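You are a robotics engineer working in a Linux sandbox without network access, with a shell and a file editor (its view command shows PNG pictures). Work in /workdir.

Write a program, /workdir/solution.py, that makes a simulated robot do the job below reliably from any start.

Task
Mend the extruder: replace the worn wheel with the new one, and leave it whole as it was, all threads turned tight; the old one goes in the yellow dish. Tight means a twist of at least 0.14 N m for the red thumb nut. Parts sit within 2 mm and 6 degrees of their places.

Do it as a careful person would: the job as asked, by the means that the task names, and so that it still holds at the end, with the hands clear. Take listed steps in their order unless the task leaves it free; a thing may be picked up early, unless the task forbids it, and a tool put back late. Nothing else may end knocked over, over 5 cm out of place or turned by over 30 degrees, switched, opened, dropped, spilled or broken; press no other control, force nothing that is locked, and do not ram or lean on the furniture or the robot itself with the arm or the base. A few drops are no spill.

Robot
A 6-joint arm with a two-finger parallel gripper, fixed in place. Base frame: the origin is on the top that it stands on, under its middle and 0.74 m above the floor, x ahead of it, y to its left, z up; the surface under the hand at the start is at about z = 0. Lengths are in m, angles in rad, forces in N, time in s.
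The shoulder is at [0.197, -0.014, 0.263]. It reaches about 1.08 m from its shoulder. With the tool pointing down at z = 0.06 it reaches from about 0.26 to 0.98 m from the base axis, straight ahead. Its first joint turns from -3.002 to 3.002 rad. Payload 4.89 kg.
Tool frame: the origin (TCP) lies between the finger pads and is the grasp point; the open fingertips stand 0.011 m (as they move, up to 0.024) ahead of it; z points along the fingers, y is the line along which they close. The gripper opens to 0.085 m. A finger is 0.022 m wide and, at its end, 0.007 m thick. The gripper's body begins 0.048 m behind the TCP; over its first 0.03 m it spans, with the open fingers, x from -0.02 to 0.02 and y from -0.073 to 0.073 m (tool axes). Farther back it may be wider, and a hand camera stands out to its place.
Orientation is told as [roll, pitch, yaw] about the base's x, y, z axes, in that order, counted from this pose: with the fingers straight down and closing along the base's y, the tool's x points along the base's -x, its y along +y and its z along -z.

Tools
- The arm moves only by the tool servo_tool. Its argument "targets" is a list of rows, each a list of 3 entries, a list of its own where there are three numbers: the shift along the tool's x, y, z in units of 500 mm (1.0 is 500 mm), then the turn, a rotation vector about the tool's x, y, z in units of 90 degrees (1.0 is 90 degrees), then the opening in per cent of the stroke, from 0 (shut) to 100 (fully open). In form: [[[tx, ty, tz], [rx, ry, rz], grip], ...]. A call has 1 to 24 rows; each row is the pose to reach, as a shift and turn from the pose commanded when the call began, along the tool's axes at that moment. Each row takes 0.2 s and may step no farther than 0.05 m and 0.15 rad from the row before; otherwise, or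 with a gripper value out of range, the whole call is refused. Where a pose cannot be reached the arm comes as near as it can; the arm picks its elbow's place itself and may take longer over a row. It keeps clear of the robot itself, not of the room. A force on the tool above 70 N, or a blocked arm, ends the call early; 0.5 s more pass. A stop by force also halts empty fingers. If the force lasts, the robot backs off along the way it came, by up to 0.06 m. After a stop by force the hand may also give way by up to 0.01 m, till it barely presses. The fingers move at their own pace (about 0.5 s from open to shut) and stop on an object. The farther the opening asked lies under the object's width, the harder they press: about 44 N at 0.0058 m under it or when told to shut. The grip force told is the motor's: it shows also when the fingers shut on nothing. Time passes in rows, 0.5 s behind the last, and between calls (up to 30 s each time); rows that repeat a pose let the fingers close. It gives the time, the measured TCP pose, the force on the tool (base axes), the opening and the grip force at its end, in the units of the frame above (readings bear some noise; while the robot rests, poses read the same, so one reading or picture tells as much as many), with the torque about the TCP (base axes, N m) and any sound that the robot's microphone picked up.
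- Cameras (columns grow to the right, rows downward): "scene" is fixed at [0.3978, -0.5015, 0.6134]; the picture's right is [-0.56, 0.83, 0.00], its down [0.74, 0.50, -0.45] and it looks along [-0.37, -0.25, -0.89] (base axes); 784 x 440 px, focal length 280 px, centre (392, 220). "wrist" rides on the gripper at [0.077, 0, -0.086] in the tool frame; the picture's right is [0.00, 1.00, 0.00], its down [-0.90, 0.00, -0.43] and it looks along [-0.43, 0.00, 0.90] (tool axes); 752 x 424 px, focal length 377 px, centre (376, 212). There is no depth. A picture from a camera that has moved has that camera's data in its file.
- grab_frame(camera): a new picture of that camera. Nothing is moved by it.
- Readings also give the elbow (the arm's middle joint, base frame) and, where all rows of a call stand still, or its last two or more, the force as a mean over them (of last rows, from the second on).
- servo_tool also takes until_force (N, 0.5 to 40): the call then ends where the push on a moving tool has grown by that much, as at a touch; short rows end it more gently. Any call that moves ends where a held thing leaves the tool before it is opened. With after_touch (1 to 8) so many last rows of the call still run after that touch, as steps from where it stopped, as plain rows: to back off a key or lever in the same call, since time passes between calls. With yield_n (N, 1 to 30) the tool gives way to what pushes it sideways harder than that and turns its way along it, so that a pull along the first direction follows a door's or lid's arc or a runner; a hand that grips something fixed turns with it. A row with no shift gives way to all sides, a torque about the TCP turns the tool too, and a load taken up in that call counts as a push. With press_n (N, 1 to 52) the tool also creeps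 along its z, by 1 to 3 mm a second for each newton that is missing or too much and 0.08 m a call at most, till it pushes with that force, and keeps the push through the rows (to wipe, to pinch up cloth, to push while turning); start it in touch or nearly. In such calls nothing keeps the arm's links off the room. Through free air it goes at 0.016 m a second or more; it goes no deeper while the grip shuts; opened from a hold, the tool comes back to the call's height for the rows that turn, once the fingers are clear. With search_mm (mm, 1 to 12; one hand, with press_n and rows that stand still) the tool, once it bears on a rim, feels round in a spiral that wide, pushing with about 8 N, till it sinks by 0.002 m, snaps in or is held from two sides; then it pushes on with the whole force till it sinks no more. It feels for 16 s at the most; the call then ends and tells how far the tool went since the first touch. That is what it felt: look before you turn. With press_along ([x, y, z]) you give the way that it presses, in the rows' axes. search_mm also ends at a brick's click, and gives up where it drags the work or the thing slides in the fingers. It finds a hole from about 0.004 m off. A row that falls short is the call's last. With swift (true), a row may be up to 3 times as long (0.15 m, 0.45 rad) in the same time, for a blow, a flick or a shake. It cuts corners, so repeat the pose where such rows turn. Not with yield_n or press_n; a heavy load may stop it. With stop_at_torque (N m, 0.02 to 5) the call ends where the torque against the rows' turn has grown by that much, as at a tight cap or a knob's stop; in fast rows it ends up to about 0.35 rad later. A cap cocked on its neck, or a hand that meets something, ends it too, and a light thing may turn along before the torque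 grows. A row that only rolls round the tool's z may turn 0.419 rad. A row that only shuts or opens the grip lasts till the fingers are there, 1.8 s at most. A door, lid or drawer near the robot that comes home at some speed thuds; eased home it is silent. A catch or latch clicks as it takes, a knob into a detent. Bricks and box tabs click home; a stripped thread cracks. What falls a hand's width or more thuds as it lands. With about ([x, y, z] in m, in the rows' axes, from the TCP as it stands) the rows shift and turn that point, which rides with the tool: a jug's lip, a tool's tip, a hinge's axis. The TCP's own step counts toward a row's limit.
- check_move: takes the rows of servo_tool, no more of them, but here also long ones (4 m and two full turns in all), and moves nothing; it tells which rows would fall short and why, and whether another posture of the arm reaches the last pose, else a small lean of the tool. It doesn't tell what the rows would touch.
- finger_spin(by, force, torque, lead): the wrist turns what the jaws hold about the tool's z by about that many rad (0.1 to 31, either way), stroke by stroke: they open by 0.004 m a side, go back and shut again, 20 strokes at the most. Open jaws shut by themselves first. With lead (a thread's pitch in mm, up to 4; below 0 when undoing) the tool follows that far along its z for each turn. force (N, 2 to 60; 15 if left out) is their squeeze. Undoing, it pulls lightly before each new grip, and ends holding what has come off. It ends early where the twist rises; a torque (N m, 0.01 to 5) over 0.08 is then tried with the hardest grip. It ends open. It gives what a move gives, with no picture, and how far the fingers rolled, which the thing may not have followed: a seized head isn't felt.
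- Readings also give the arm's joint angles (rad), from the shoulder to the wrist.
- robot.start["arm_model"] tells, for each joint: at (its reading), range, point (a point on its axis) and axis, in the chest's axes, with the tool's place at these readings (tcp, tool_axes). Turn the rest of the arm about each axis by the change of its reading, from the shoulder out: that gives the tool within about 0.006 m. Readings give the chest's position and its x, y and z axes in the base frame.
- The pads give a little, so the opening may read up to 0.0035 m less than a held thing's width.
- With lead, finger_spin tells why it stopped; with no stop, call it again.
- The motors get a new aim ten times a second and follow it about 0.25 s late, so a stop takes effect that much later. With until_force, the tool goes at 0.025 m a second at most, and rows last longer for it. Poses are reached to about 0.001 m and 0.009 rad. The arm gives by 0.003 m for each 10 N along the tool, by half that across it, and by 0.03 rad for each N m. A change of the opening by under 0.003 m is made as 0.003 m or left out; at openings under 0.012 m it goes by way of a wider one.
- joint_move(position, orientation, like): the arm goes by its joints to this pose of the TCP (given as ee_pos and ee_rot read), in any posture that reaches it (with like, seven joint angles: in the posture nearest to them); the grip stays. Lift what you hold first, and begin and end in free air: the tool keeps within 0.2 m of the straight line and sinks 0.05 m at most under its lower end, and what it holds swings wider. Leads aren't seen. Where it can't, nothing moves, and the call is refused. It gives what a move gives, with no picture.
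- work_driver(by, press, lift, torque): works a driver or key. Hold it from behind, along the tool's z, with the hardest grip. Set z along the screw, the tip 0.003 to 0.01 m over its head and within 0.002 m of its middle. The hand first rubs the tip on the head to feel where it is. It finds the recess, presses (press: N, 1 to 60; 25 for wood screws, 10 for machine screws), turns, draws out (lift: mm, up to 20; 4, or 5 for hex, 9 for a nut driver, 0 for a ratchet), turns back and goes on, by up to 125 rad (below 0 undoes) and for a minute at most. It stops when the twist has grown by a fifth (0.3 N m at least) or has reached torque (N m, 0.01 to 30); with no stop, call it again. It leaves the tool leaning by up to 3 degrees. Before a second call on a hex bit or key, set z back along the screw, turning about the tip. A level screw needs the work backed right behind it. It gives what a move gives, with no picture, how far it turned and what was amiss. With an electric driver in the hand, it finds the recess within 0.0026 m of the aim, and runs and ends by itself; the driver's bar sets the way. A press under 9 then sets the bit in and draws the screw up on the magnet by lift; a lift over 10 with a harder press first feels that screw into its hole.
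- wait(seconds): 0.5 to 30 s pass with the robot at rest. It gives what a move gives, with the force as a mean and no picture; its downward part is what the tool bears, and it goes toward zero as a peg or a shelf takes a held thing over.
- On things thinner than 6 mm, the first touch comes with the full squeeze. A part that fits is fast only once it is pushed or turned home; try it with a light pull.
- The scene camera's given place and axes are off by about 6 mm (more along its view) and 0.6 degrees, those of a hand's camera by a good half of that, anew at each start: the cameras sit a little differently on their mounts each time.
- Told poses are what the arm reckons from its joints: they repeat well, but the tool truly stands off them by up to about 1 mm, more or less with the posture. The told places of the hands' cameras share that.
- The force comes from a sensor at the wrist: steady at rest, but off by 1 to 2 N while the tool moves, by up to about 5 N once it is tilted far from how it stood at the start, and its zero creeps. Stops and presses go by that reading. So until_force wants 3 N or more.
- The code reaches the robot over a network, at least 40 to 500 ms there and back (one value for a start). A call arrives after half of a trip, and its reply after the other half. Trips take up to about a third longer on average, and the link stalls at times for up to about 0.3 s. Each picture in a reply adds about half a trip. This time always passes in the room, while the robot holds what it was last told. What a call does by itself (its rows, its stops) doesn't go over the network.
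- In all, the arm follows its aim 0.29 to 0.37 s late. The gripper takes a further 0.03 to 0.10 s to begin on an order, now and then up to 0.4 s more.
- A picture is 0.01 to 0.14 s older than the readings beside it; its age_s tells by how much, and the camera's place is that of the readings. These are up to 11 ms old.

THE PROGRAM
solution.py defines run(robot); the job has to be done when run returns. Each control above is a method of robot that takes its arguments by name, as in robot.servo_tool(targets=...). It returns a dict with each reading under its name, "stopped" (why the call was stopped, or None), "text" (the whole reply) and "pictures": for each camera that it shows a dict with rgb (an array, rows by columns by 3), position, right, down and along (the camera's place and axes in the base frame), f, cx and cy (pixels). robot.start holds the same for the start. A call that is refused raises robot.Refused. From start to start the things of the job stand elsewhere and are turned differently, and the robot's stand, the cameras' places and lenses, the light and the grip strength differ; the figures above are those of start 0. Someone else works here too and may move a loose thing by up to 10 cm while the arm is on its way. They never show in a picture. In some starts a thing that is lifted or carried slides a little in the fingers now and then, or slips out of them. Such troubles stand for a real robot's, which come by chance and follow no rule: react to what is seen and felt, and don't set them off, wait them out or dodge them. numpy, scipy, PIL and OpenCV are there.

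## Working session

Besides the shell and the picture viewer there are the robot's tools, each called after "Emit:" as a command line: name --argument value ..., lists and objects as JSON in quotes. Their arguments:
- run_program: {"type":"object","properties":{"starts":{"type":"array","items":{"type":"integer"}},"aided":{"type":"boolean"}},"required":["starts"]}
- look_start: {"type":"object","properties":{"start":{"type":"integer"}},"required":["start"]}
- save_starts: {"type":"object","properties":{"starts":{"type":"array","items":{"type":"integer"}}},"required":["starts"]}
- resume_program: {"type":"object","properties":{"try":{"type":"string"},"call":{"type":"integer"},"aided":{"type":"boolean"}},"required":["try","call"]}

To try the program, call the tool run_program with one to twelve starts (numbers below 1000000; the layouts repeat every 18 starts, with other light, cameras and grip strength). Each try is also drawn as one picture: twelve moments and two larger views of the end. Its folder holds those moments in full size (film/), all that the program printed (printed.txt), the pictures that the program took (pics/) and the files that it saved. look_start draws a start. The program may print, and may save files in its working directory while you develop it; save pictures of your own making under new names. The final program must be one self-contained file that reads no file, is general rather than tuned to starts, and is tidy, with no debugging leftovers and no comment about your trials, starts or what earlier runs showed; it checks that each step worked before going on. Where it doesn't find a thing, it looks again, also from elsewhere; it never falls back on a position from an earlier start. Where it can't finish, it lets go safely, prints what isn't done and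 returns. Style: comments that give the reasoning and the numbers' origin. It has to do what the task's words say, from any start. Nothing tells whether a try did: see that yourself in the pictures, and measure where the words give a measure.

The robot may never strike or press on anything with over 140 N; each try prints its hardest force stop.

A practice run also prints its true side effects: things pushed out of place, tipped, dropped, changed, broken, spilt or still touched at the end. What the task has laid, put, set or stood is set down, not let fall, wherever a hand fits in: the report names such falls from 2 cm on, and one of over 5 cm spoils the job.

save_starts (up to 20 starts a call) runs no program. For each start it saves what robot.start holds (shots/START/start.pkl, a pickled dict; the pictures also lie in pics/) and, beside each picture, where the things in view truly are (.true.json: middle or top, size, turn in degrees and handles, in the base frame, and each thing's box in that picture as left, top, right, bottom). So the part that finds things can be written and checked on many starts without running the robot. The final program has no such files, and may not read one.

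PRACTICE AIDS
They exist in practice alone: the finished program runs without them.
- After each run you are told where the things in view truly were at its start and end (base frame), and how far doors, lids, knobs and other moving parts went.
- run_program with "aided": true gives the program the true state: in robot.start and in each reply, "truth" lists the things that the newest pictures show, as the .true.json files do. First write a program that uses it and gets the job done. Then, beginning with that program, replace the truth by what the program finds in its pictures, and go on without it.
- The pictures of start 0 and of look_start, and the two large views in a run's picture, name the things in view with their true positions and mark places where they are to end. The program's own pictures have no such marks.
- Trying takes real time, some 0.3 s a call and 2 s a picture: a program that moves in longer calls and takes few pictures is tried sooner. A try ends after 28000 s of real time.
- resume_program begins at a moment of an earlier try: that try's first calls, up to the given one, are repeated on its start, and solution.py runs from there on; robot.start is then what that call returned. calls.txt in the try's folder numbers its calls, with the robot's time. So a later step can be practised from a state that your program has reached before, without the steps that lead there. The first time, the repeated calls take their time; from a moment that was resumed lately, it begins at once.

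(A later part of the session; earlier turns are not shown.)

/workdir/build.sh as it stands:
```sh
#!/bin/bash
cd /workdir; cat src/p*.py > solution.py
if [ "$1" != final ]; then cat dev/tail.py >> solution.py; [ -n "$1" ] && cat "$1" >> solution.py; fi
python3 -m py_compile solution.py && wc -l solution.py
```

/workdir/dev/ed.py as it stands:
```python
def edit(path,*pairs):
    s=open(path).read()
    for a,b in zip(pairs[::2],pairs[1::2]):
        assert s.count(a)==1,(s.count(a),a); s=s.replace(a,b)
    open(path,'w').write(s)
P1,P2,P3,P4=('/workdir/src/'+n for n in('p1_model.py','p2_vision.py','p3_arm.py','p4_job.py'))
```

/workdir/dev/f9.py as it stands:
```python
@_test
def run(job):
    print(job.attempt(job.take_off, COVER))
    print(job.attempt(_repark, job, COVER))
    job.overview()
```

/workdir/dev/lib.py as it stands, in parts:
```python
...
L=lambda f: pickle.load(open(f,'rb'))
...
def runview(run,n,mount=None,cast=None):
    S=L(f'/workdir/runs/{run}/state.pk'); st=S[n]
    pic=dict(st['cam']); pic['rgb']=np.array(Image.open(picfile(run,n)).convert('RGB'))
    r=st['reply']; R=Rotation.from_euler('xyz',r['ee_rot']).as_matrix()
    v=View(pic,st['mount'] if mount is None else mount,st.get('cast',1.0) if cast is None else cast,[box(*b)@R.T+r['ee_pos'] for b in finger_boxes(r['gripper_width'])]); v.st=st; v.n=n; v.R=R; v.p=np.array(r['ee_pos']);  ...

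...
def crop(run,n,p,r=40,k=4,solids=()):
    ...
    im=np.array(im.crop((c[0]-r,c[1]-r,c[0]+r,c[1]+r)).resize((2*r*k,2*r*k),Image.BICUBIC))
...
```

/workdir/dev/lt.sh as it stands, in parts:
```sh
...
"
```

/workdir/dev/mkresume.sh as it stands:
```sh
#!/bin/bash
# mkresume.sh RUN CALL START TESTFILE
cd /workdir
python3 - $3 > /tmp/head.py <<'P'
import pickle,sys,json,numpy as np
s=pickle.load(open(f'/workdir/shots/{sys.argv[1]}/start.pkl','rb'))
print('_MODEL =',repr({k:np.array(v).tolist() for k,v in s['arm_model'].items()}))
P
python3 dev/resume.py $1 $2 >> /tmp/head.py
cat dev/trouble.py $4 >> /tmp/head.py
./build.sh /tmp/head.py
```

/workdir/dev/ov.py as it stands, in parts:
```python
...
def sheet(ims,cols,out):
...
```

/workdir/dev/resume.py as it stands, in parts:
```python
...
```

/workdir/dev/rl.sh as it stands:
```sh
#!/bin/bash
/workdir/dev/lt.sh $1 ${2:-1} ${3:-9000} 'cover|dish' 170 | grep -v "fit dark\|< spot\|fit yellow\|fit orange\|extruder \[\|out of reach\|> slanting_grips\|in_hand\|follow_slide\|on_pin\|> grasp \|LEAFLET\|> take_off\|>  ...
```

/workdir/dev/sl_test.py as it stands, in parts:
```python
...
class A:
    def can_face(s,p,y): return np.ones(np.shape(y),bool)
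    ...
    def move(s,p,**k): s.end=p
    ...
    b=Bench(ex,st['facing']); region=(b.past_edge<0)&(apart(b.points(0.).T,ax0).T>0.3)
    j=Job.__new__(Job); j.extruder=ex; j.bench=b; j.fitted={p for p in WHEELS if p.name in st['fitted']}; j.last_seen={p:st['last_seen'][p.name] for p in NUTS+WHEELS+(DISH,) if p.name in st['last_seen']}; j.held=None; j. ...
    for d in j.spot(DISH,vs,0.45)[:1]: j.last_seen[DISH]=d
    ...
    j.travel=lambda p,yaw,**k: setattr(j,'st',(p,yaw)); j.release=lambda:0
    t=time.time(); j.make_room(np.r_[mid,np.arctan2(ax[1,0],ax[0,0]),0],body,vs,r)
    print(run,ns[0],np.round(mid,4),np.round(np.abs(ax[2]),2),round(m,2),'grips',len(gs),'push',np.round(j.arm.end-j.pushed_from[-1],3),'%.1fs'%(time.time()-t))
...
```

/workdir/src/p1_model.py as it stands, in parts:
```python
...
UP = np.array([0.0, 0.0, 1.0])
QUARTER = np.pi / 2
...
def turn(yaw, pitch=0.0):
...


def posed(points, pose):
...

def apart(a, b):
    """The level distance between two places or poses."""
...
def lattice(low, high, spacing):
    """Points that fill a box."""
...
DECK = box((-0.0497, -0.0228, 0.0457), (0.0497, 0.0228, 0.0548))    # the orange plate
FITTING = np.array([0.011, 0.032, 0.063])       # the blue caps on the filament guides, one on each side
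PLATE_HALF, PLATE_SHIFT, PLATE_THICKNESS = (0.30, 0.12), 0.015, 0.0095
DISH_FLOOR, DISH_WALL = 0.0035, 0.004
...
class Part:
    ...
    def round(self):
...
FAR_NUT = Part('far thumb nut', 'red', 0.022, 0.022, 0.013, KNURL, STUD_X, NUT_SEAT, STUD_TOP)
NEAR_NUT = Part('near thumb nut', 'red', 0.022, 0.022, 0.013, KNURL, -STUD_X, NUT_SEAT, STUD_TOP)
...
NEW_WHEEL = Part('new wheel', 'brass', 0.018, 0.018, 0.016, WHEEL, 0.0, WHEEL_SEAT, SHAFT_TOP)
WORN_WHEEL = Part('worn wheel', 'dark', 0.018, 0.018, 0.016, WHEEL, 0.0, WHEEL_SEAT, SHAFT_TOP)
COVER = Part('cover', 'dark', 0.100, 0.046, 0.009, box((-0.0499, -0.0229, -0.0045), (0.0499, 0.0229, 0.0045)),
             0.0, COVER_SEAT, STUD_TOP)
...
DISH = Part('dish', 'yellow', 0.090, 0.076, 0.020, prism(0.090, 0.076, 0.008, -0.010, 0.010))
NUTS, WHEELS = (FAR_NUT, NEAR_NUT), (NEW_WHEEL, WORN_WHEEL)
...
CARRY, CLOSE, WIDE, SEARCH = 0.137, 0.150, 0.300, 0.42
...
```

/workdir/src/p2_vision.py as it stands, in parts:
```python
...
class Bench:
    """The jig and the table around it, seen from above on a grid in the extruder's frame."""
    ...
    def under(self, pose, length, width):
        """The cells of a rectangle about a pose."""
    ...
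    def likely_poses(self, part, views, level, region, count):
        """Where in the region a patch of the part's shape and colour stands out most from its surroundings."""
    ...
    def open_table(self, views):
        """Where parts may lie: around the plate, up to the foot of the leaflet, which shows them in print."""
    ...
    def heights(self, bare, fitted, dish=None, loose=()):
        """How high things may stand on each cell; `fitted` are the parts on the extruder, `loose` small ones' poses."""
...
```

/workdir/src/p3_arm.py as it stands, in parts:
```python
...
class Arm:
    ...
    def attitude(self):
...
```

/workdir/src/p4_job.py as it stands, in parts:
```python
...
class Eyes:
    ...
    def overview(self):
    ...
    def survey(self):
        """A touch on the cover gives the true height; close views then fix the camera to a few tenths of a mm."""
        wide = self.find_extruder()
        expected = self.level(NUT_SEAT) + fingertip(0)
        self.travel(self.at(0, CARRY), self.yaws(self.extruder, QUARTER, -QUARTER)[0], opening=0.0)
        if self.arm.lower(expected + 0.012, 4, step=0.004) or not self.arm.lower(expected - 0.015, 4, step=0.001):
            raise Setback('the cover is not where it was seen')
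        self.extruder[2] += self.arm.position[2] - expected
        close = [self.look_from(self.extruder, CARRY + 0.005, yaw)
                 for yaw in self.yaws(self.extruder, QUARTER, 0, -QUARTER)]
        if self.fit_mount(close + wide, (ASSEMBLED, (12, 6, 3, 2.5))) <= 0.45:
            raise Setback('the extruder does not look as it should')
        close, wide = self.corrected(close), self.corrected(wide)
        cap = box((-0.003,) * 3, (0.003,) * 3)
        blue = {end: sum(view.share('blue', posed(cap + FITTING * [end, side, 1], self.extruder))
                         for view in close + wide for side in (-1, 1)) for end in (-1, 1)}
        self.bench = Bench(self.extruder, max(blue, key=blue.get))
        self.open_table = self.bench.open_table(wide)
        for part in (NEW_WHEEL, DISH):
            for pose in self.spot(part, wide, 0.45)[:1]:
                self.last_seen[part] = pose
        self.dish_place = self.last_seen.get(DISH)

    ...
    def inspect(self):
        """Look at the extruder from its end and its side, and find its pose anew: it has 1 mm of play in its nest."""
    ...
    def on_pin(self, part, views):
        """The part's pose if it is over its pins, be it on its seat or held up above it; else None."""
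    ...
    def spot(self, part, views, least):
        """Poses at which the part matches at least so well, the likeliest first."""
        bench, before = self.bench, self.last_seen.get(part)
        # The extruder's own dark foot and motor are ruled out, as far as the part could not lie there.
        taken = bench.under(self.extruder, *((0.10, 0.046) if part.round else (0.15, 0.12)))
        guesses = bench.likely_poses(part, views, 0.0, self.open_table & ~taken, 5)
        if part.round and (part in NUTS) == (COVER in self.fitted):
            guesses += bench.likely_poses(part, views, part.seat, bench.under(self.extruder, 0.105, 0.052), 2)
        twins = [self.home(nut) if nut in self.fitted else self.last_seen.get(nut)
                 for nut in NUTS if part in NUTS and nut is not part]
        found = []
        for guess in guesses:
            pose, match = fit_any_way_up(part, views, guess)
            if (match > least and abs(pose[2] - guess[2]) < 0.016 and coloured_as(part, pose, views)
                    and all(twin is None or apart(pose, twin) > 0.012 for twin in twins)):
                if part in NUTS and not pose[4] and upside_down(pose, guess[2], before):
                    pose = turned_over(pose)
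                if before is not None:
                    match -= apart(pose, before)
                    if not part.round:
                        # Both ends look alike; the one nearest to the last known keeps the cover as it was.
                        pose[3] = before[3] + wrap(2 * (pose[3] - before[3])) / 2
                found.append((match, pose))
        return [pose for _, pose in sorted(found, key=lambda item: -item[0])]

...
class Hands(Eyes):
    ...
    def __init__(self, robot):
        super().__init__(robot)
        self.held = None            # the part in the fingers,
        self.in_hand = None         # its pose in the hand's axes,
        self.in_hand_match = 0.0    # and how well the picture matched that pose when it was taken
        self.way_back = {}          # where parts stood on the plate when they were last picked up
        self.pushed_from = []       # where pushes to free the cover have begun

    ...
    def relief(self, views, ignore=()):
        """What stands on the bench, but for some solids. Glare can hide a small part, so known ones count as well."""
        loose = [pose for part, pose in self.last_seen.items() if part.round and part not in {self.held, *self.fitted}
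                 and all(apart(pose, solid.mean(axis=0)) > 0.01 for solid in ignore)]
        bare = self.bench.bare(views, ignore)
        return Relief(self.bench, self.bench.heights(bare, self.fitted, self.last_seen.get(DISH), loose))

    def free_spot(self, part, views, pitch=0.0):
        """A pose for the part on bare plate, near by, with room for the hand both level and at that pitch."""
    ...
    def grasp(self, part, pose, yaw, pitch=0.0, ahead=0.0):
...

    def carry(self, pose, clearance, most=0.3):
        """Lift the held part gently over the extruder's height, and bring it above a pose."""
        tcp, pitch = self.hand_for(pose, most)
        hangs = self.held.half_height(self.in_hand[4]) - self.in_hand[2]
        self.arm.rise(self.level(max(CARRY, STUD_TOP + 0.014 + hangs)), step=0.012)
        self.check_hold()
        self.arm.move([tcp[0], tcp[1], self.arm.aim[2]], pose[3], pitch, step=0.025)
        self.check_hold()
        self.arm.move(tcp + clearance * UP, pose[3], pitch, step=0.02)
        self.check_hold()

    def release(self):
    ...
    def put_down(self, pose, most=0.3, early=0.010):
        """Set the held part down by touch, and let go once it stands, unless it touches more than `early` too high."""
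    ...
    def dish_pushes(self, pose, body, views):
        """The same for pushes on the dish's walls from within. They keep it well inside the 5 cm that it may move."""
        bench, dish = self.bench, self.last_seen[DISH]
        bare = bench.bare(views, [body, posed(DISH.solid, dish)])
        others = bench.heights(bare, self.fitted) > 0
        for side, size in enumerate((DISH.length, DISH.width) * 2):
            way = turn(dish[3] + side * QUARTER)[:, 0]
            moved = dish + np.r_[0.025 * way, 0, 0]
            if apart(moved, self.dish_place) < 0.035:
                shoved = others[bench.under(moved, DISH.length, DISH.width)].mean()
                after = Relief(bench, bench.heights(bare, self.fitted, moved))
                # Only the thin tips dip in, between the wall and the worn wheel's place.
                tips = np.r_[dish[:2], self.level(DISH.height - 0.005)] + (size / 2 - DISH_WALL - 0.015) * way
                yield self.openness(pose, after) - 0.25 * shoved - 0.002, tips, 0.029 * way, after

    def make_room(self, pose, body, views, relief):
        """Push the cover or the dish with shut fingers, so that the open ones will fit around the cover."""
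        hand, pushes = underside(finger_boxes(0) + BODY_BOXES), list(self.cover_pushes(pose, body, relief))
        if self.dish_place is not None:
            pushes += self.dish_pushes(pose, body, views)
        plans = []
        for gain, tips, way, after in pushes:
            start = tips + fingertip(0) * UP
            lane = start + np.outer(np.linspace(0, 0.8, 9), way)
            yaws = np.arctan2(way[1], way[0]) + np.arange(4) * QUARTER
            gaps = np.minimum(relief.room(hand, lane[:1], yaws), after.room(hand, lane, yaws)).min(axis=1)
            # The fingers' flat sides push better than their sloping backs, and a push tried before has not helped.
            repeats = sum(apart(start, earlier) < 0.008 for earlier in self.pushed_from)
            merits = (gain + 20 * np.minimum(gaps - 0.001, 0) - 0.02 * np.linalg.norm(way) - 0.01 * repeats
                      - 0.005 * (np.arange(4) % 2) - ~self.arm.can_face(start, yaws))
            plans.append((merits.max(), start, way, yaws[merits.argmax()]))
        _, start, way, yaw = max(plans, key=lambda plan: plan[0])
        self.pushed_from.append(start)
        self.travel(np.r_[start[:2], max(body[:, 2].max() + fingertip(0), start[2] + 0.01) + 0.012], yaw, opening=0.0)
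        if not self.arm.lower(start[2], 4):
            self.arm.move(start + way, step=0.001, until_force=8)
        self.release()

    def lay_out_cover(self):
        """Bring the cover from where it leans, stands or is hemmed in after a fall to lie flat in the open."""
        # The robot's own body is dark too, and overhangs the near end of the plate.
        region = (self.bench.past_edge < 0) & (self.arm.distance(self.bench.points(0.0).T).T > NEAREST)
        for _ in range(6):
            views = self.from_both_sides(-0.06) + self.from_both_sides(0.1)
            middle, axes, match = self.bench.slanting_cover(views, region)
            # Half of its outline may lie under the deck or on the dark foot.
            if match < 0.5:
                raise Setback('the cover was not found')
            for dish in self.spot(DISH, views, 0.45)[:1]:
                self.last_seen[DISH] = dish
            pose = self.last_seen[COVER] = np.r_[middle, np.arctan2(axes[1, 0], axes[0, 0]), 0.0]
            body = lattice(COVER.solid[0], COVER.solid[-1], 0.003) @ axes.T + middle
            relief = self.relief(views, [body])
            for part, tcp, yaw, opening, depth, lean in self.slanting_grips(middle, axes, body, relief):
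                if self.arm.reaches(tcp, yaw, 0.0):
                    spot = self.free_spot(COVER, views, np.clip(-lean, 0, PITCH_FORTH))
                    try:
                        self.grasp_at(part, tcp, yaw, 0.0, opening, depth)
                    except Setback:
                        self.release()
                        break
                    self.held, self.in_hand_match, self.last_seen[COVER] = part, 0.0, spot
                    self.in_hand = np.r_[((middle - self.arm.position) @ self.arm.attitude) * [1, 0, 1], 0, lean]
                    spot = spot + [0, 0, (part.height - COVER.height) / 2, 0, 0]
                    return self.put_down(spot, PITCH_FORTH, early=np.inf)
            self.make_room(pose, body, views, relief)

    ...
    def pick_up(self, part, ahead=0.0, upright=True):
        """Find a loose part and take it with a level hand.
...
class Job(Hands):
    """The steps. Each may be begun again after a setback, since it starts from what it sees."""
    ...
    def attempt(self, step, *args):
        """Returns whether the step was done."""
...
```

View /workdir/dev/lean50.png

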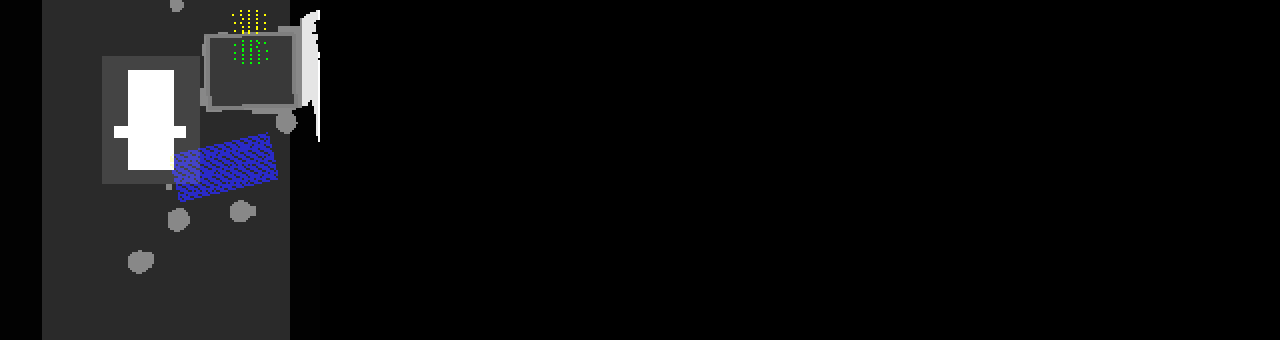

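```bash
cd /workdir && python3 - <<'E'
import pickle,numpy as np
print({k:np.round(v[:3],3).tolist() for k,v in pickle.load(open('/workdir/runs/039_start57/state.pk','rb'))[82]['last_seen'].items()})
exec(open('/workdir/dev/ed.py').read())
edit(P4,'''        """What stands on the bench, but for some solids. Glare can hide a small part, so known ones count as well."""
        loose = [pose for part, pose in self.last_seen.items() if part.round and part not in {self.held, *self.fitted}
                 and all(apart(pose, solid.mean(axis=0)) > 0.01 for solid in ignore)]
''','''        """What stands on the bench, but for some solids. Glare can hide a small part, so those put by count too."""
        put_by = {*NUTS, WORN_WHEEL} - {self.held, *self.fitted}
        loose = [pose for part, pose in self.last_seen.items()
                 if part in put_by and all(apart(pose, solid.mean(axis=0)) > 0.01 for solid in ignore)]
''','''            if apart(moved, self.dish_place) < 0.035:''','''            if apart(moved, self.dish_place) < 0.035 and apart(moved, pose) > apart(dish, pose):''',
'''    def make_room(self, pose, body, views, relief):
        """Push the cover or the dish with shut fingers, so that the open ones will fit around the cover."""
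''','''    def tries_at(self, place):
        return sum(apart(place, earlier) < 0.008 for earlier in self.tried_at)

    def clear_around(self, body, views):
        """Set aside one small part that lies within a finger's room of the cover; returns whether there was one."""
        for part in (*NUTS, NEW_WHEEL):
            for pose in () if part in self.fitted else self.spot(part, views, 0.45)[:1]:
                if apart(body.T, pose).min() < part.width / 2 + 0.025 and not self.tries_at(pose):
                    self.tried_at.append(pose)
                    self.last_seen[part], spot = pose, self.free_spot(part, views)
                    self.pick_up(part)
                    self.put_down(spot)
                    return True
        return False

    def push_apart(self, pose, body, views, relief):
        """Push the cover or the dish with shut fingers, so that the open ones will fit around the cover."""
''','''            repeats = sum(apart(start, earlier) < 0.008 for earlier in self.pushed_from)
            merits = (gain + 20 * np.minimum(gaps - 0.001, 0) - 0.02 * np.linalg.norm(way) - 0.01 * repeats
                      - 0.005 * (np.arange(4) % 2) - ~self.arm.can_face(start, yaws))
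''','''            merits = (gain + 20 * np.minimum(gaps - 0.001, 0) - 0.02 * np.linalg.norm(way) - ~self.arm.can_face(start, yaws)
                      - 0.005 * (np.arange(4) % 2) - 0.01 * self.tries_at(start))
''','''        self.pushed_from.append(start)''','''        self.tried_at.append(start)''',
'''            self.make_room(pose, body, views, relief)''','''            if not self.clear_around(body, views):
                self.push_apart(pose, body, views, relief)''',
'''        self.pushed_from = []       # where pushes to free the cover have begun''','''        self.tried_at = []          # where the hand has already set about freeing the cover''')
edit('/workdir/dev/tail.py','make_room','push_apart clear_around')
s=open('/workdir/dev/sl_test.py').read().replace('make_room','push_apart').replace('pushed_from','tried_at'); open('/workdir/dev/sl_test.py','w').write(s)
E
python3 dev/sl_test.py "(('039_start57',(82,85,88,91)),)" 2>&1 | tail -32 | cut -c1-120;  dev/mkresume.sh 036_start57 92 57 dev/f9.py
```

```text
{'new wheel': [0.357, 0.195, 0.022], 'dish': [0.363, 0.153, 0.015], 'far thumb nut': [0.452, 0.226, 0.016], 'near thumb nut': [0.559, 0.191, 0.016], 'cover': [0.433, 0.183, 0.018]}
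039_start57 82 [0.4328 0.1832 0.019 ] [0.09 0.06 0.99] 0.81 grips 0 push [-0.02  -0.021  0.   ] 1.0s
1622 solution.py
```

Emit:
resume_program --try "036_start57" --call 91 --aided true

```text
start 57: the program ran to its end; ended at 1285 s after 358 calls; force stops 0; side effects: none; picture: runs/040_start57/film.png
truly, at the start (base frame, m): new wheel middle [0.502, 0.188, 0.017], turned 73.0 degrees; extruder cover middle [0.453, 0.099, 0.087], turned 45.0 degrees; red thumb nut middle [0.426, 0.072, 0.098], turned 45.0 degrees; red thumb nut middle [0.479, 0.126, 0.098], turned 45.0 degrees; feed scrap top [0.365, 0.151, 0.013], turned -44.0 degrees; extruder middle [0.453, 0.099, 0.056], turned 45.0 degrees; repair jig plate middle [0.442, 0.11, 0.01], turned 45.0 degrees; yellow dish middle [0.365, 0.151, 0.02], turned -44.0 degrees
truly, at the end (base frame, m): new wheel middle [0.466, 0.24, 0.017], turned -110.0 degrees; extruder cover middle [0.558, 0.276, 0.014], turned -135.0 degrees; red thumb nut middle [0.558, 0.191, 0.016], turned 134.0 degrees; red thumb nut middle [0.572, 0.134, 0.016], turned 132.0 degrees; worn wheel middle [0.45, 0.097, 0.076], turned 44.0 degrees; feed scrap top [0.348, 0.133, 0.013], turned -44.0 degrees; extruder middle [0.451, 0.098, 0.059], turned 44.0 degrees; repair jig plate middle [0.442, 0.11, 0.01], turned 45.0 degrees; yellow dish middle [0.348, 0.133, 0.02], turned -44.0 degrees; extruder leaflet middle [0.313, 0.364, 0.133], turned 54.0 degrees
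Setback: the cover was not found.
Setback: a part slipped out of the fingers.
True
True
```

```bash
cd /workdir && dev/lt.sh 040_start57 1 9000 'cover|n wheel' 190 | grep -v "fit [a-z]* \[\|< spot\|extruder \[\|out of reach\|> slanting_grips\|in_hand\|follow_slide\|on_pin\|> grasp \|LEAFLET\|> take_off\|> lay_out\|slanting_grips ()\|> clear_ar" | grep -v "until_force.: [45].* w [0-9.]*$" | sed 's/(V[0-9].*//; s/r cover/C/; s/n wheel/W/; s/servo {.until_force.: /u/' | cut -c1-150 | head -80
```

```text
#3 look C [0.432, 0.184, 0.018] y-32.0 t5; W [0.452, 0.099, 0.073] y45.0 t0
 < free_spot [0.5434 0.2756 0.014 0.7877]
 slanting [0.4325 0.1832 0.0186] [0.095 0.0505 0.9942] match 0.7973
 < free_spot [0.572 0.1343 0.016 2.3568]
 > pick_up far nut
 < best_grip (0.786, 0.0, 0.016)
 > grasp_at far nut [0.4525 0.2263 0.036] 0.786 0.0 0.034 0.0130
 > put_down [0.572 0.1343 0.016 2.3568]
 #77 u4} t 679.4 (0.5723, 0.1344, 0.0357) (0.002, -0.002, 2.356) F (0.2, -0.6, 1.3) w 0.022 STOP touch
 < clear_around True
 slanting [0.4327 0.1833 0.0189] [0.0917 0.0392 0.995] match 0.7872
 < free_spot [0.4657 0.2401 0.0175 0.786]
 > pick_up new wheel
 < best_grip (-2.0938, 0.0, 0.004)
 > grasp_at new wheel [0.5022 0.1882 0.036] -2.0938 0.0 0.03 0.0160
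 > put_down [0.4657 0.2401 0.0175 0.786]
 #109 u4} t 755.4 (0.4659, 0.2396, 0.0365) (-0.002, 0.0, 0.789) F (-0.5, -0.4, 1.0) w 0.0167 STOP touch
 < clear_around True
 slanting [0.4326 0.1833 0.019] [0.0928 0.0434 0.9947] match 0.8003
 < clear_around False
 > push_apart [0.4326 0.1833 0.019 -0.5542] 
 #127 u8} t 811.4 (0.3335, 0.1218, 0.049) (0.0, -0.002, -2.336) F (0.5, 0.2, 0.5) w 0.0000
 #128 u8} t 813.4 (0.3295, 0.1185, 0.0489) (0.0, -0.002, -2.336) F (0.2, 0.2, 0.3) w 0.0000
 slanting [0.4325 0.1835 0.0184] [0.0889 0.042 0.9952] match 0.8217
 < slanting_grips ((cover, [0.424 0.1887 0.0335], -0.5591, 0.0582, 0.0163, -0.089), (cover, [0.4325 0.1835 0.0335], -0.5591, 0.0582, 0.0163, -0.089), 
 < free_spot [0.5151 0.2614 0.014 0.786]
 > grasp_at cover [0.424 0.1887 0.0335] -0.5591 0.0 0.0582 0.0163
 > put_down [0.5151 0.2614 0.014 0.786] 0.8500
 #150 look C [0.515, 0.262, 0.044] y45.0 t1; W [0.45, 0.097, 0.076] y44.0 t4
 #152 u4} t 868.7 (0.5089, 0.2552, 0.0461) (0.0, 0.088, 0.787) F (0.2, -0.3, 1.2) w 0.046 STOP touch
 #156 look C [0.515, 0.262, 0.022] y47.0 t10; W [0.45, 0.097, 0.076] y44.0 t4
 <! find Setback('the cover was not found')
<! take_off Setback('the cover was not found')
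 < free_spot [0.6213 0.2263 0.014 2.3568]
 slanting [0.5141 0.2621 0.0211] [0.1708 0.0065 0.9853] match 0.9790
 < slanting_grips ((cover, [0.5141 0.2621 0.0344], 3.9588, 0.0579, 0.0213, -0.1716), (cover, [0.5141 0.2621 0.0344], 0.8172, 0.0579, 0.0213, 0.1716), 
 < free_spot [0.6425 0.2193 0.014 0.786]
 > grasp_at cover [0.5141 0.2621 0.0344] 3.9588 0.0 0.0579 0.0213
 > put_down [0.6425 0.2193 0.014 0.786] 0.8500
 #260 servo t 1087.8 (0.514, 0.2621, 0.1004) (-0.002, 0.004, -2.328) F (-0.4, 0.3, 0.4) w 0.0361 STOP stopped in row 7: the held thing left the tool; 
 <! put_down Setback('a part slipped out of the fingers')
 <! lay_out_cover Setback('a part slipped out of the fingers')
 <! find Setback('a part slipped out of the fingers')
<! take_off Setback('a part slipped out of the fingers')
> empty_hand cover
 #264 look C [0.512, 0.262, 0.022] y49.0 t10; W [0.45, 0.097, 0.076] y44.0 t4
 < free_spot [0.6213 0.2263 0.014 2.3568]
 slanting [0.5121 0.2622 0.0207] [0.1693 0.0093 0.9855] match 0.9750
 < slanting_grips ((cover, [0.5121 0.2622 0.0339], 3.9901, 0.0579, 0.0213, -0.1702), (cover, [0.5121 0.2622 0.0339], 0.8485, 0.0579, 0.0213, 0.1702), 
 < free_spot [0.6425 0.2193 0.014 0.786]
 > grasp_at cover [0.5121 0.2622 0.0339] 3.9901 0.0 0.0579 0.0213
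 > put_down [0.6425 0.2193 0.014 0.786] 0.8500
 #327 look C [0.643, 0.219, 0.044] y-135.0 t3; W [0.45, 0.097, 0.076] y44.0 t4
 #329 u4} t 1238.6 (0.6423, 0.2192, 0.0316) (0.0, 0.108, 0.785) F (0.1, 0.2, 1.3) w 0.046 STOP touch
 #333 look C [0.641, 0.218, 0.014] y-135.0 t0; W [0.45, 0.097, 0.076] y44.0 t4
> pick_up cover 0.0000
 < best_grip (0.7881, 0.0, 0.058)
 > grasp_at cover [0.6416 0.2183 0.0335] 0.7881 0.0 0.058 0.0090
#349 look C [0.45, 0.098, 0.289] y-45.0 t0; W [0.45, 0.097, 0.076] y44.0 t4
< free_spot [0.5575 0.2757 0.014 0.786]
> put_down [0.5575 0.2757 0.014 0.786]
 #352 look C [0.558, 0.276, 0.044] y-135.0 t0; W [0.45, 0.097, 0.076] y44.0 t4
 #354 u4} t 1278.3 (0.5582, 0.2761, 0.0333) (0.0, -0.002, 0.784) F (0.6, 0.1, 1.3) w 0.046 STOP touch
#358 look C [0.558, 0.276, 0.014] y-135.0 t0; W [0.45, 0.097, 0.076] y44.0 t4
```

```bash
cd /workdir && grep -n "look" runs/040_start57/log.txt | awk '{print $2}' | tr '\n' ' ' | cut -c180-330; cat > /tmp/t.py <<'E'
exec(open('/workdir/dev/lib.py').read())
run='040_start57'; S=L(f'/workdir/runs/{run}/state.pk'); ns=[n for n in sorted(S) if 128<n<146][:4]; print(ns)
vs=[runview(run,n) for n in ns]; st=vs[0].st; b=Bench(st['extruder'],1)
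ims=[crop(run,n,[0.466,0.24,0.017],40,3) for n in ns]
bare=b.bare(vs); h=b.heights(bare,set(),st['last_seen']['dish'])
ims.append(cv2.resize(np.dstack([bare*255]*3).astype(np.uint8)[200:320,130:250],None,fx=2,fy=2,interpolation=0))
ims.append(cv2.resize(np.dstack([np.clip((h+0.01)/0.06,0,1)*255]*3).astype(np.uint8)[200:320,130:250],None,fx=2,fy=2,interpolation=0))
sheet(ims,6,'/workdir/dev/t.png')
E
python3 /tmp/t.py; grep -n -B1 -A8 "spot new wheel" runs/036_start57/log.txt | head -14 | cut -c1-150
```

```text
4 #137 #140 #150 #156 #158 #161 #164 #166 #168 #170 #173 #175 #177 #179 #181 #183 #186 #188 #190 #192 #194 #196 #198 #200 #202 #204 #207 #210 #212 #214
[131, 134, 137, 140]
39-   extruder [0.4528 0.0989 0.0095 0.7883 0.0000] [-0.0005 0.0015 -0.0005 -0.0034 -0.0012 -0.0009] [1.0003 0.9862 1.0135] None
40: > spot new wheel (V-1, V-1, V-1) 0.4500
41-    fit brass [0.3193 0.1580 0.0194 0.6876 -1.5708] m 0.4102
42-    fit brass [0.3572 0.1954 0.0217 0.8888 -1.5708] m 0.4941
43-    fit brass [0.4104 0.1463 0.0151 0.9207 -1.5708] m 0.4098
44-    fit brass [0.3677 0.1055 0.0141 0.8019 -1.5708] m 0.3495
45-    fit brass [0.3285 0.1691 0.0215 0.7883 0.0000] m 0.2161
46- < spot ([0.3572 0.1954 0.0217 0.8888 -1.5708])
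47- > spot dish (V-1, V-1, V-1) 0.4500
48-    fit yellow [0.3642 0.1510 0.0190 2.3743 0.0000] m 0.8074
```

View /workdir/dev/t.png

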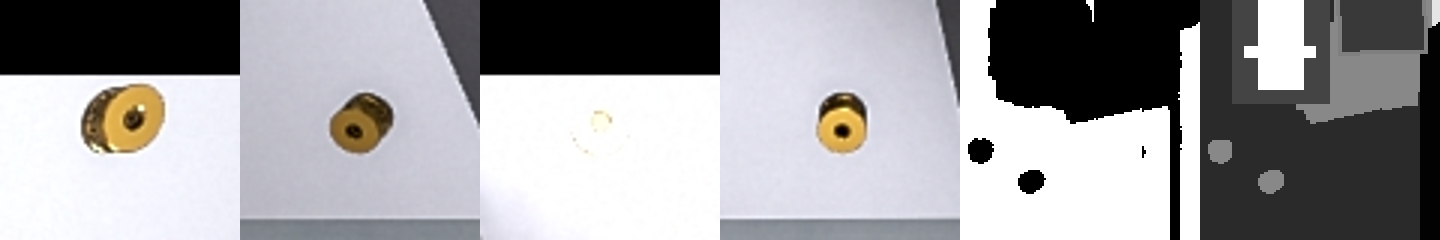

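```bash
cd /workdir && python3 - <<'E'
exec(open('/workdir/dev/ed.py').read())
edit(P4,'''        guesses = bench.likely_poses(part, views, 0.0, self.open_table & ~taken, 5)
''','''        region, guesses = self.open_table & ~taken, []
        # The dish's shaded corners look like brass, and must not use up the guesses.
        if part is NEW_WHEEL and DISH in self.last_seen:
            in_dish = bench.under(self.last_seen[DISH], DISH.length, DISH.width)
            region, guesses = region & ~in_dish, bench.likely_poses(part, views, DISH_FLOOR, in_dish, 5)
        guesses += bench.likely_poses(part, views, 0.0, region, 5)
''','''        for part in (NEW_WHEEL, DISH):''','''        for part in (DISH, NEW_WHEEL):''',
'''Glare can hide a small part, so those put by count too."""
        put_by = {*NUTS, WORN_WHEEL} - {self.held, *self.fitted}
        loose = [pose for part, pose in self.last_seen.items()
                 if part in put_by and all(apart(pose, solid.mean(axis=0)) > 0.01 for solid in ignore)]
''','''Glare can hide a small part, so those last seen count."""
        loose = [pose for part, pose in self.last_seen.items() if part.round and part not in {self.held, *self.fitted}
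                 and all(apart(pose, solid.mean(axis=0)) > 0.01 for solid in ignore)]
''','''    def lay_out_cover(self):''','''    def draw_out(self, body):
        """Draw the held cover from under the deck and the guides; lifted there, it would tip the extruder."""
        local, way = (body - self.extruder[:3]) @ turn(self.extruder[3]), (body.mean(axis=0) - self.extruder[:3])
        way = way * [1, 1, 0] / np.hypot(*way[:2])
        for length in np.arange(0, 0.08, 0.005):
            if not np.all(np.abs(local + length * way @ turn(self.extruder[3])) < OVERHANG, axis=1).any():
                break
        if length:
            self.arm.move(self.arm.aim + length * way + 0.012 * UP, step=0.001, until_force=5)

    def lay_out_cover(self):''','''                    spot = spot + [0, 0,''','''                    self.draw_out(body)
                    spot = spot + [0, 0,''')
edit(P1,'''FITTING = np''','''OVERHANG = np.array([0.054, 0.040, 0.046])      # the space under the deck and the guides, and 4 mm around it
FITTING = np''')
E
cat > /tmp/t.py <<'E'
exec(open('/workdir/dev/lib.py').read())
import re
for run in sorted(glob.glob('/workdir/runs/036_*')):
    run=run.split('/')[-1]; S=L(f'/workdir/runs/{run}/state.pk'); k=sorted(S); first=[n for n in k if S[n]['facing']][0]; st=S[first]; i=k.index(first)
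    vs=[runview(run,n,st['mount'],st['cast']) for n in k[i-6:i-3]]
    j=Job.__new__(Job); j.extruder=st['extruder']; j.bench=Bench(j.extruder,1); j.fitted={FAR_NUT,NEAR_NUT,COVER,WORN_WHEEL}; j.last_seen={}; j.open_table=j.bench.open_table(vs)
    for part in (DISH,NEW_WHEEL):
        for p in j.spot(part,vs,0.45)[:1]: j.last_seen[part]=p
    print(run,np.round(st['last_seen'].get('new wheel',np.zeros(3))[:3],3),np.round(j.last_seen.get(NEW_WHEEL,np.zeros(3))[:3],3))
E
python3 /tmp/t.py
```

```text
036_start51 [0.339 0.016 0.017] [0.339 0.016 0.017]
036_start52 [0.328 0.168 0.016] [0.328 0.168 0.016]
036_start53 [0.418 0.172 0.011] [0.418 0.172 0.011]
036_start54 [ 0.33  -0.338  0.017] [ 0.33  -0.338  0.017]
036_start55 [0.323 0.127 0.016] [0.323 0.127 0.016]
036_start56 [0.465 0.163 0.017] [0.465 0.163 0.017]
036_start57 [0.357 0.195 0.022] [0.502 0.188 0.017]
036_start58 [ 0.301 -0.332  0.016] [ 0.301 -0.332  0.016]
036_start59 [ 0.261 -0.209  0.016] [ 0.261 -0.209  0.016]
036_start60 [ 0.319 -0.318  0.017] [ 0.319 -0.318  0.017]
036_start61 [ 0.324 -0.367  0.016] [ 0.324 -0.367  0.016]
036_start66 [0.545 0.191 0.016] [0.545 0.191 0.016]
```

```bash
cd /workdir && python3 - <<'E'
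exec(open('/workdir/dev/ed.py').read())
s=open(P4).read(); i=s.index("    def draw_out(self, body):"); j=s.index("    def lay_out_cover(self):"); open(P4,'w').write(s[:i]+s[j:])
edit(P4,'''                    self.draw_out(body)
''','','''    def carry(self, pose, clearance, most=0.3):
        """Lift the held part gently over the extruder's height, and bring it above a pose."""
''','''    def draw_out(self):
        """Draw the held part from under the deck and the guides; lifted there, it would tip the extruder."""
        body = posed(lattice(self.held.solid.min(axis=0), self.held.solid.max(axis=0), 0.004), self.in_hand)
        body = (body @ self.arm.attitude.T + self.arm.position - self.extruder[:3]) @ turn(self.extruder[3])
        way, length = turn(np.arctan2(body[:, 1].mean(), body[:, 0].mean()))[:, 0], 0.0
        while np.all(np.abs(body + length * way) < OVERHANG, axis=1).any():
            length += 0.005
        if length:
            self.arm.move(self.arm.aim + length * turn(self.extruder[3]) @ way + 0.006 * UP, step=0.001, until_force=5)

    def carry(self, pose, clearance, most=0.3):
        """Lift the held part gently over the extruder's height, and bring it above a pose."""
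        self.draw_out()
''')
E
dev/mkresume.sh 036_start57 92 57 dev/f9.py; grep -n "^ *#1[12][0-9] " runs/036_start55/log.txt | sed -n 8,12p | cut -c1-100
cat > dev/rl.sh <<'E'
#!/bin/bash
/workdir/dev/lt.sh $1 ${2:-1} ${3:-9000} 'cover|n wheel|dish' 210 | grep -v "fit [a-z]* \[\|< spot\|extruder \[\|out of reach\|> slanting_grips\|in_hand\|follow_slide\|on_pin\|> grasp \|LEAFLET\|> take_off\|> lay_out\|slanting_grips\|> clear_ar\|clear_around False\|free_spot\|> put_down\|<! put_d\|<! lay\|<! find\|empty_hand\|pick_up cover\|until_force.: 4.*STOP" | grep -v "until_force.: [458].* w [0-9.]*$" | sed 's/(V[0-9].*//; s/r cover/C/; s/n wheel/W/; s/ow dish/D/; s/servo {.until_force.: /u/; s/ (.*STOP stopped in row/ row/; s/0\.0*\([0-9]\)/0.\1/99; s/\.0 t/ t/g' | cut -c1-140
E
```

```text
1638 solution.py
253:  #117 servo  t 580.5000 (0.4504, 0.1696, 0.1465) (-0.0020, 0.0000, 0.7980) F (-0.3000, 0.1000, 
254:  #118 servo  t 582.4000 (0.5396, 0.2389, 0.1460) (0.0070, 0.0000, 1.4850) F (0.0000, 0.1000, 0.
259: #119 servo  t 585.2000 (0.4510, 0.1696, 0.3095) (0.0040, 0.0040, 2.3650) F (0.0000, 0.5000, -0.
260: #120 look 
264:  #121 servo  t 587.9000 (0.4509, 0.1700, 0.1515) (0.0040, 0.0020, 2.3650) F (0.1000, 0.2000, 0.
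```

Emit:
resume_program --try "036_start57" --call 91 --aided true

```text
start 57: the program ran to its end; ended at 952 s after 194 calls; force stops 0; side effects: none; picture: runs/041_start57/film.png
truly, at the start (base frame, m): new wheel middle [0.502, 0.188, 0.017], turned 73.0 degrees; extruder cover middle [0.453, 0.099, 0.087], turned 45.0 degrees; red thumb nut middle [0.426, 0.072, 0.098], turned 45.0 degrees; red thumb nut middle [0.479, 0.126, 0.098], turned 45.0 degrees; feed scrap top [0.365, 0.151, 0.013], turned -44.0 degrees; extruder middle [0.453, 0.099, 0.056], turned 45.0 degrees; repair jig plate middle [0.442, 0.11, 0.01], turned 45.0 degrees; yellow dish middle [0.365, 0.151, 0.02], turned -44.0 degrees
truly, at the end (base frame, m): new wheel middle [0.466, 0.24, 0.017], turned -110.0 degrees; extruder cover middle [0.557, 0.276, 0.014], turned 45.0 degrees; red thumb nut middle [0.558, 0.191, 0.016], turned 134.0 degrees; red thumb nut middle [0.572, 0.135, 0.016], turned 131.0 degrees; worn wheel middle [0.452, 0.099, 0.073], turned 45.0 degrees; feed scrap top [0.347, 0.133, 0.013], turned -44.0 degrees; extruder middle [0.452, 0.099, 0.056], turned 45.0 degrees; repair jig plate middle [0.442, 0.11, 0.01], turned 45.0 degrees; yellow dish middle [0.347, 0.133, 0.02], turned -44.0 degrees; extruder leaflet middle [0.313, 0.364, 0.133], turned 54.0 degrees
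True
True
```

```bash
cd /workdir && cat > dev/f10.py <<'E'
@_test
def run(job):
    print(job.attempt(job.take_off, COVER))
    for x, y, yaw in ((0.06, -0.01, 0.4), (0.085, -0.01, 1.0), (0.15, -0.02, 1.1), (0.09, 0.0, 1.5), (-0.07, 0.03, 0.3), (0.03, 0.0, 0.2)):
        if not job.attempt(_drop, job, COVER, x, y, CARRY, yaw, 0): break
        n = _N[0]
        ok = job.attempt(_repark, job, COVER)
        print('drop', x, y, yaw, ok, _N[0] - n)
        if not ok: break
    job.overview()
E
dev/mkresume.sh 036_start55 120 55 dev/f10.py
```

```text
1643 solution.py
```

Emit:
resume_program --try "036_start55" --call 119 --aided true

```text
start 55: the program ran to its end; ended at 2919 s after 972 calls; force stops 0; side effects: none; picture: runs/042_start55/film.png
truly, at the start (base frame, m): new wheel middle [0.322, 0.127, 0.017], turned 165.0 degrees; extruder cover middle [0.453, 0.17, 0.087], turned 45.0 degrees; red thumb nut middle [0.426, 0.143, 0.098], turned 45.0 degrees; red thumb nut middle [0.479, 0.197, 0.098], turned 45.0 degrees; feed scrap top [0.541, 0.294, 0.013], turned 45.0 degrees; extruder middle [0.453, 0.17, 0.056], turned 45.0 degrees; repair jig plate middle [0.442, 0.18, 0.01], turned 45.0 degrees; yellow dish middle [0.541, 0.294, 0.02], turned 45.0 degrees
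truly, at the end (base frame, m): new wheel middle [0.314, 0.119, 0.017], turned 161.0 degrees; extruder cover middle [0.647, 0.327, 0.014], turned -45.0 degrees; red thumb nut middle [0.329, 0.182, 0.016], turned -19.0 degrees; red thumb nut middle [0.419, 0.301, 0.016], turned -113.0 degrees; worn wheel middle [0.451, 0.17, 0.073], turned 45.0 degrees; feed scrap top [0.54, 0.297, 0.013], turned 42.0 degrees; extruder middle [0.451, 0.17, 0.056], turned 45.0 degrees; repair jig plate middle [0.442, 0.18, 0.01], turned 45.0 degrees; yellow dish middle [0.54, 0.297, 0.02], turned 42.0 degrees; extruder leaflet middle [0.202, 0.334, 0.133], turned 41.0 degrees
True
Setback: a part slipped out of the fingers.
drop 0.06 -0.01 0.4 True 91
drop 0.085 -0.01 1.0 True 104
Setback: a part slipped out of the fingers.
drop 0.15 -0.02 1.1 True 93
Setback: a part slipped out of the fingers.
drop 0.09 0.0 1.5 True 236
drop -0.07 0.03 0.3 True 66
Setback: a part slipped out of the fingers.
drop 0.03 0.0 0.2 True 125
```

```bash
cd /workdir; dev/rl.sh 042_start55 | sed 's/; W \[0.45[0-9], 0.1[67][0-9]*, 0.073\] y4[45] t0//' | cut -c1-120 | grep -v "best_grip\|grasp_at\|<! take\|<! thr" | head -75
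```

```text
#3 look C [0.525, 0.215, 0.028] y121 t18; D [0.541, 0.294, 0.02] y45 t0
 #39 look C [0.525, 0.215, 0.028] y121 t18; D [0.541, 0.294, 0.02] y45 t0
 #43 look C [0.525, 0.215, 0.028] y121 t18; D [0.541, 0.294, 0.02] y45 t0
 slanting [0.525 0.2161 0.0275] [0.1878 0.2118 0.9591] match 0.8843
 > pick_up far nut
 #64 look C [0.525, 0.215, 0.028] y121 t18; D [0.541, 0.294, 0.02] y45 t0
 #66 look C [0.525, 0.215, 0.028] y121 t18; D [0.541, 0.294, 0.02] y45 t0
 #80 look C [0.525, 0.215, 0.028] y121 t18; D [0.541, 0.294, 0.02] y45 t0
 #85 look C [0.525, 0.215, 0.028] y121 t18; D [0.541, 0.294, 0.02] y45 t0
 #100 look C [0.525, 0.215, 0.028] y121 t18; D [0.541, 0.294, 0.02] y45 t0
 #104 look C [0.525, 0.215, 0.028] y121 t18; D [0.541, 0.294, 0.02] y45 t0
 < clear_around True
 slanting [0.5249 0.216 0.0272] [0.1874 0.2287 0.9553] match 0.8914
 > push_apart [0.5249 0.216 0.0272 -1.03] 
 #128 look C [0.547, 0.182, 0.017] y121 t10; D [0.541, 0.294, 0.02] y45 t0
 slanting [0.5466 0.1834 0.0164] [0.0101 0.1901 0.9817] match 0.9686
 #150 look C [0.647, 0.284, 0.045] y45 t7; D [0.541, 0.294, 0.02] y45 t0
 #156 look C [0.647, 0.284, 0.014] y46 t0; D [0.541, 0.294, 0.02] y45 t0
> TROUBLE drop cover 0.06 -0.01 0.1370
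#170 servo t 992.0 row 5: the held thing left the tool; the commanded pose is now the measured one
> TROUBLE drop cover 0.06 -0.01 0.1370
 #187 look C [0.518, 0.166, 0.02] y110 t7; D [0.541, 0.294, 0.02] y45 t0
 slanting [0.5179 0.1665 0.0188] [0.1062 0.1155 0.9876] match 0.7907
 #251 look C [0.648, 0.283, 0.045] y44 t3; D [0.541, 0.294, 0.02] y45 t0
 #257 look C [0.648, 0.283, 0.014] y45 t0; D [0.541, 0.294, 0.02] y45 t0
 #266 look C [0.647, 0.283, 0.014] y45 t0; D [0.541, 0.294, 0.02] y45 t0
#269 look C [0.451, 0.17, 0.289] y135 t0; D [0.541, 0.294, 0.02] y45 t0
 #272 look C [0.648, 0.328, 0.044] y135 t0; D [0.541, 0.294, 0.02] y45 t0
> TROUBLE drop cover 0.085 -0.01 0.1370
 #278 look C [0.647, 0.327, 0.014] y135 t0; D [0.541, 0.294, 0.02] y45 t0
 #292 look C [0.521, 0.231, 0.026] y141 t37; D [0.541, 0.294, 0.02] y45 t0
 #321 look C [0.521, 0.231, 0.026] y141 t37; D [0.541, 0.294, 0.02] y45 t0
 #325 look C [0.521, 0.231, 0.026] y141 t37; D [0.541, 0.294, 0.02] y45 t0
 slanting [0.5203 0.2312 0.0261] [0.0027 0.6136 0.7896] match 0.9883
 > push_apart [0.5203 0.2312 0.0261 -0.6792] 
 #350 look C [0.56, 0.19, 0.014] y134 t0; D [0.541, 0.294, 0.02] y45 t0
 slanting [0.5597 0.1907 0.0129] [0.0059 0.0376 0.9993] match 0.9690
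 #369 look C [0.654, 0.291, 0.045] y45 t0; D [0.541, 0.294, 0.02] y45 t0
 #375 look C [0.654, 0.291, 0.014] y45 t0; D [0.541, 0.294, 0.02] y45 t0
 #384 look C [0.653, 0.292, 0.014] y45 t0; D [0.541, 0.294, 0.02] y45 t0
#387 look C [0.451, 0.169, 0.289] y135 t0; D [0.541, 0.294, 0.02] y45 t0
 #390 look C [0.647, 0.328, 0.043] y135 t0; D [0.541, 0.294, 0.02] y45 t0
> TROUBLE drop cover 0.15 -0.02 0.1370
 #396 look C [0.647, 0.328, 0.014] y135 t0; D [0.541, 0.294, 0.02] y45 t0
 #410 look C [0.55, 0.276, 0.032] y104 t15; D [0.541, 0.294, 0.02] y44 t0
 #412 look C [0.55, 0.276, 0.032] y104 t15; D [0.541, 0.294, 0.02] y44 t0
 #414 look C [0.55, 0.276, 0.032] y104 t15; D [0.541, 0.294, 0.02] y44 t0
 #421 look C [0.55, 0.276, 0.032] y104 t15; D [0.541, 0.294, 0.02] y44 t0
 #423 look C [0.55, 0.276, 0.032] y104 t15; D [0.541, 0.294, 0.02] y44 t0
 slanting [0.55 0.2772 0.0302] [0.2204 0.1102 0.9692] match 0.8537
 #463 look C [0.649, 0.286, 0.045] y-135 t7; D [0.541, 0.294, 0.02] y44 t0
 #469 look C [0.648, 0.285, 0.014] y-136 t0; D [0.541, 0.294, 0.02] y44 t0
#479 servo t 1706.9 row 5: the held thing left the tool; the commanded pose is now the measured one
#494 look C [0.451, 0.169, 0.288] y-45 t0; D [0.541, 0.294, 0.02] y44 t0
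 #497 look C [0.647, 0.327, 0.044] y-45 t0; D [0.541, 0.294, 0.02] y44 t0
> TROUBLE drop cover 0.09 0.0 0.1370
 #503 look C [0.648, 0.327, 0.014] y-45 t0; D [0.541, 0.294, 0.02] y44 t0
 #512 look C [0.647, 0.327, 0.014] y-45 t0; D [0.541, 0.294, 0.02] y44 t0
 #517 look C [0.515, 0.223, 0.028] y-48 t19; D [0.541, 0.294, 0.02] y44 t0
 #542 look C [0.515, 0.223, 0.028] y-48 t19; D [0.541, 0.294, 0.02] y44 t0
 #546 look C [0.515, 0.223, 0.028] y-48 t19; D [0.541, 0.294, 0.02] y44 t0
 slanting [0.5143 0.224 0.0272] [0.0193 0.3113 0.9501] match 0.8628
 > push_apart [0.5143 0.224 0.0272 2.3118] 
 #569 look C [0.534, 0.206, 0.017] y-43 t9; D [0.541, 0.295, 0.02] y45 t0
 slanting [0.534 0.2064 0.0169] [0.0152 0.1758 0.9843] match 0.8920
 #588 look C [0.647, 0.284, 0.044] y-135 t9; D [0.541, 0.295, 0.02] y45 t0
 #594 look C [0.647, 0.284, 0.014] y-134 t0; D [0.541, 0.295, 0.02] y45 t0
#605 servo t 2002.4 row 10: the held thing left the tool; the commanded pose is now the measured on
 #607 look C [0.515, 0.222, 0.018] y-42 t11; D [0.541, 0.295, 0.02] y45 t0
 #622 look C [0.515, 0.222, 0.018] y-42 t11; D [0.541, 0.295, 0.02] y45 t0
 #626 look C [0.515, 0.222, 0.018] y-42 t11; D [0.541, 0.295, 0.02] y45 t0
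 #636 look C [0.515, 0.222, 0.018] y-42 t11; D [0.541, 0.295, 0.02] y45 t0
 #640 look C [0.515, 0.222, 0.018] y-42 t11; D [0.541, 0.295, 0.02] y45 t0
 slanting [0.5158 0.2224 0.0254] [0.2211 0.0979 0.9703] match 0.5936
 > push_apart [0.5158 0.2224 0.0254 2.3991] 
```

```bash
cd /workdir && awk 'length>120{print FILENAME": "FNR": "length}' src/*.py; cat > dev/f11.py <<'E'
@_test
def run(job):
    for nut in NUTS:
        pose = job.on_pin(nut, job.inspect())
        job.grasp(nut, pose, pose[3])
        for k in range(8):
            r = job.robot.servo_tool(targets=[[[0,0,0],[0,0,0.02 / QUARTER], job.arm.grip]] * 3)
            job.arm.reply = r; job.arm.aim_attitude = job.arm.attitude
            T = job.robot.grab_frame(camera='wrist')['truth']
            print(nut.name[:4], 'hand %.3f' % r['ee_rot'][2], 'twist', r['torque'][2], [t['yaw'] for t in T if t['name'] == 'red thumb nut'], [t['yaw'] for t in T if t['name'] == 'extruder cover'])
            if abs(r['torque'][2]) > 0.2: break
        job.release()
E
python3 - <<'E'
import pickle; print(sorted(pickle.load(open('/workdir/runs/036_start55/state.pk','rb')))[-3:], sorted(pickle.load(open('/workdir/runs/036_start54/state.pk','rb')))[-3:])
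E
tail -2 runs/036_start54/calls.txt; dev/mkresume.sh 036_start54 $(python3 -c "import pickle; print(sorted(pickle.load(open('/workdir/runs/036_start54/state.pk','rb')))[-1])") 0 dev/f11.py
```

```text
src/p4_job.py: 550: 124
[944, 946, 949] [261, 263, 265]
266 1141.4 s servo_tool
267 1143.8 s servo_tool
1645 solution.py
```

Emit:
resume_program --try "036_start54" --call 266 --aided true

```text
start 54: the program ran to its end; ended at 1192 s after 35 calls; force stops 0; side effects: none; picture: runs/043_start54/film.png
truly, at the start (base frame, m): new wheel middle [0.33, -0.337, 0.017], turned -132.0 degrees; extruder cover middle [0.25, -0.49, 0.087], turned -90.0 degrees; red thumb nut middle [0.25, -0.452, 0.098], turned -90.0 degrees; red thumb nut middle [0.25, -0.528, 0.098], turned -90.0 degrees; feed scrap top [0.275, -0.64, 0.013], turned -90.0 degrees; extruder middle [0.25, -0.49, 0.056], turned -90.0 degrees; repair jig plate middle [0.265, -0.49, 0.01], turned -90.0 degrees; yellow dish middle [0.275, -0.64, 0.02], turned -90.0 degrees; extruder leaflet middle [0.534, -0.438, 0.133], turned -96.0 degrees
truly, at the end (base frame, m): extruder cover middle [0.25, -0.49, 0.087], turned -92.0 degrees; red thumb nut middle [0.251, -0.452, 0.098], turned -107.0 degrees; red thumb nut middle [0.249, -0.528, 0.098], turned -112.0 degrees; worn wheel middle [0.275, -0.641, 0.021], turned -90.0 degrees; feed scrap top [0.275, -0.64, 0.013], turned -90.0 degrees; extruder middle [0.25, -0.49, 0.056], turned -91.0 degrees; repair jig plate middle [0.265, -0.49, 0.01], turned -90.0 degrees; yellow dish middle [0.275, -0.64, 0.02], turned -90.0 degrees; extruder leaflet middle [0.534, -0.438, 0.133], turned -96.0 degrees
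far  hand -1.592 twist 0.12 [-105.0, -109.0] [-91.0]
far  hand -1.611 twist 0.22 [-106.0, -111.0] [-91.0]
near hand -1.620 twist 0.11 [-107.0, -112.0] [-92.0]
near hand -1.630 twist 0.25 [-107.0, -112.0] [-92.0]
```

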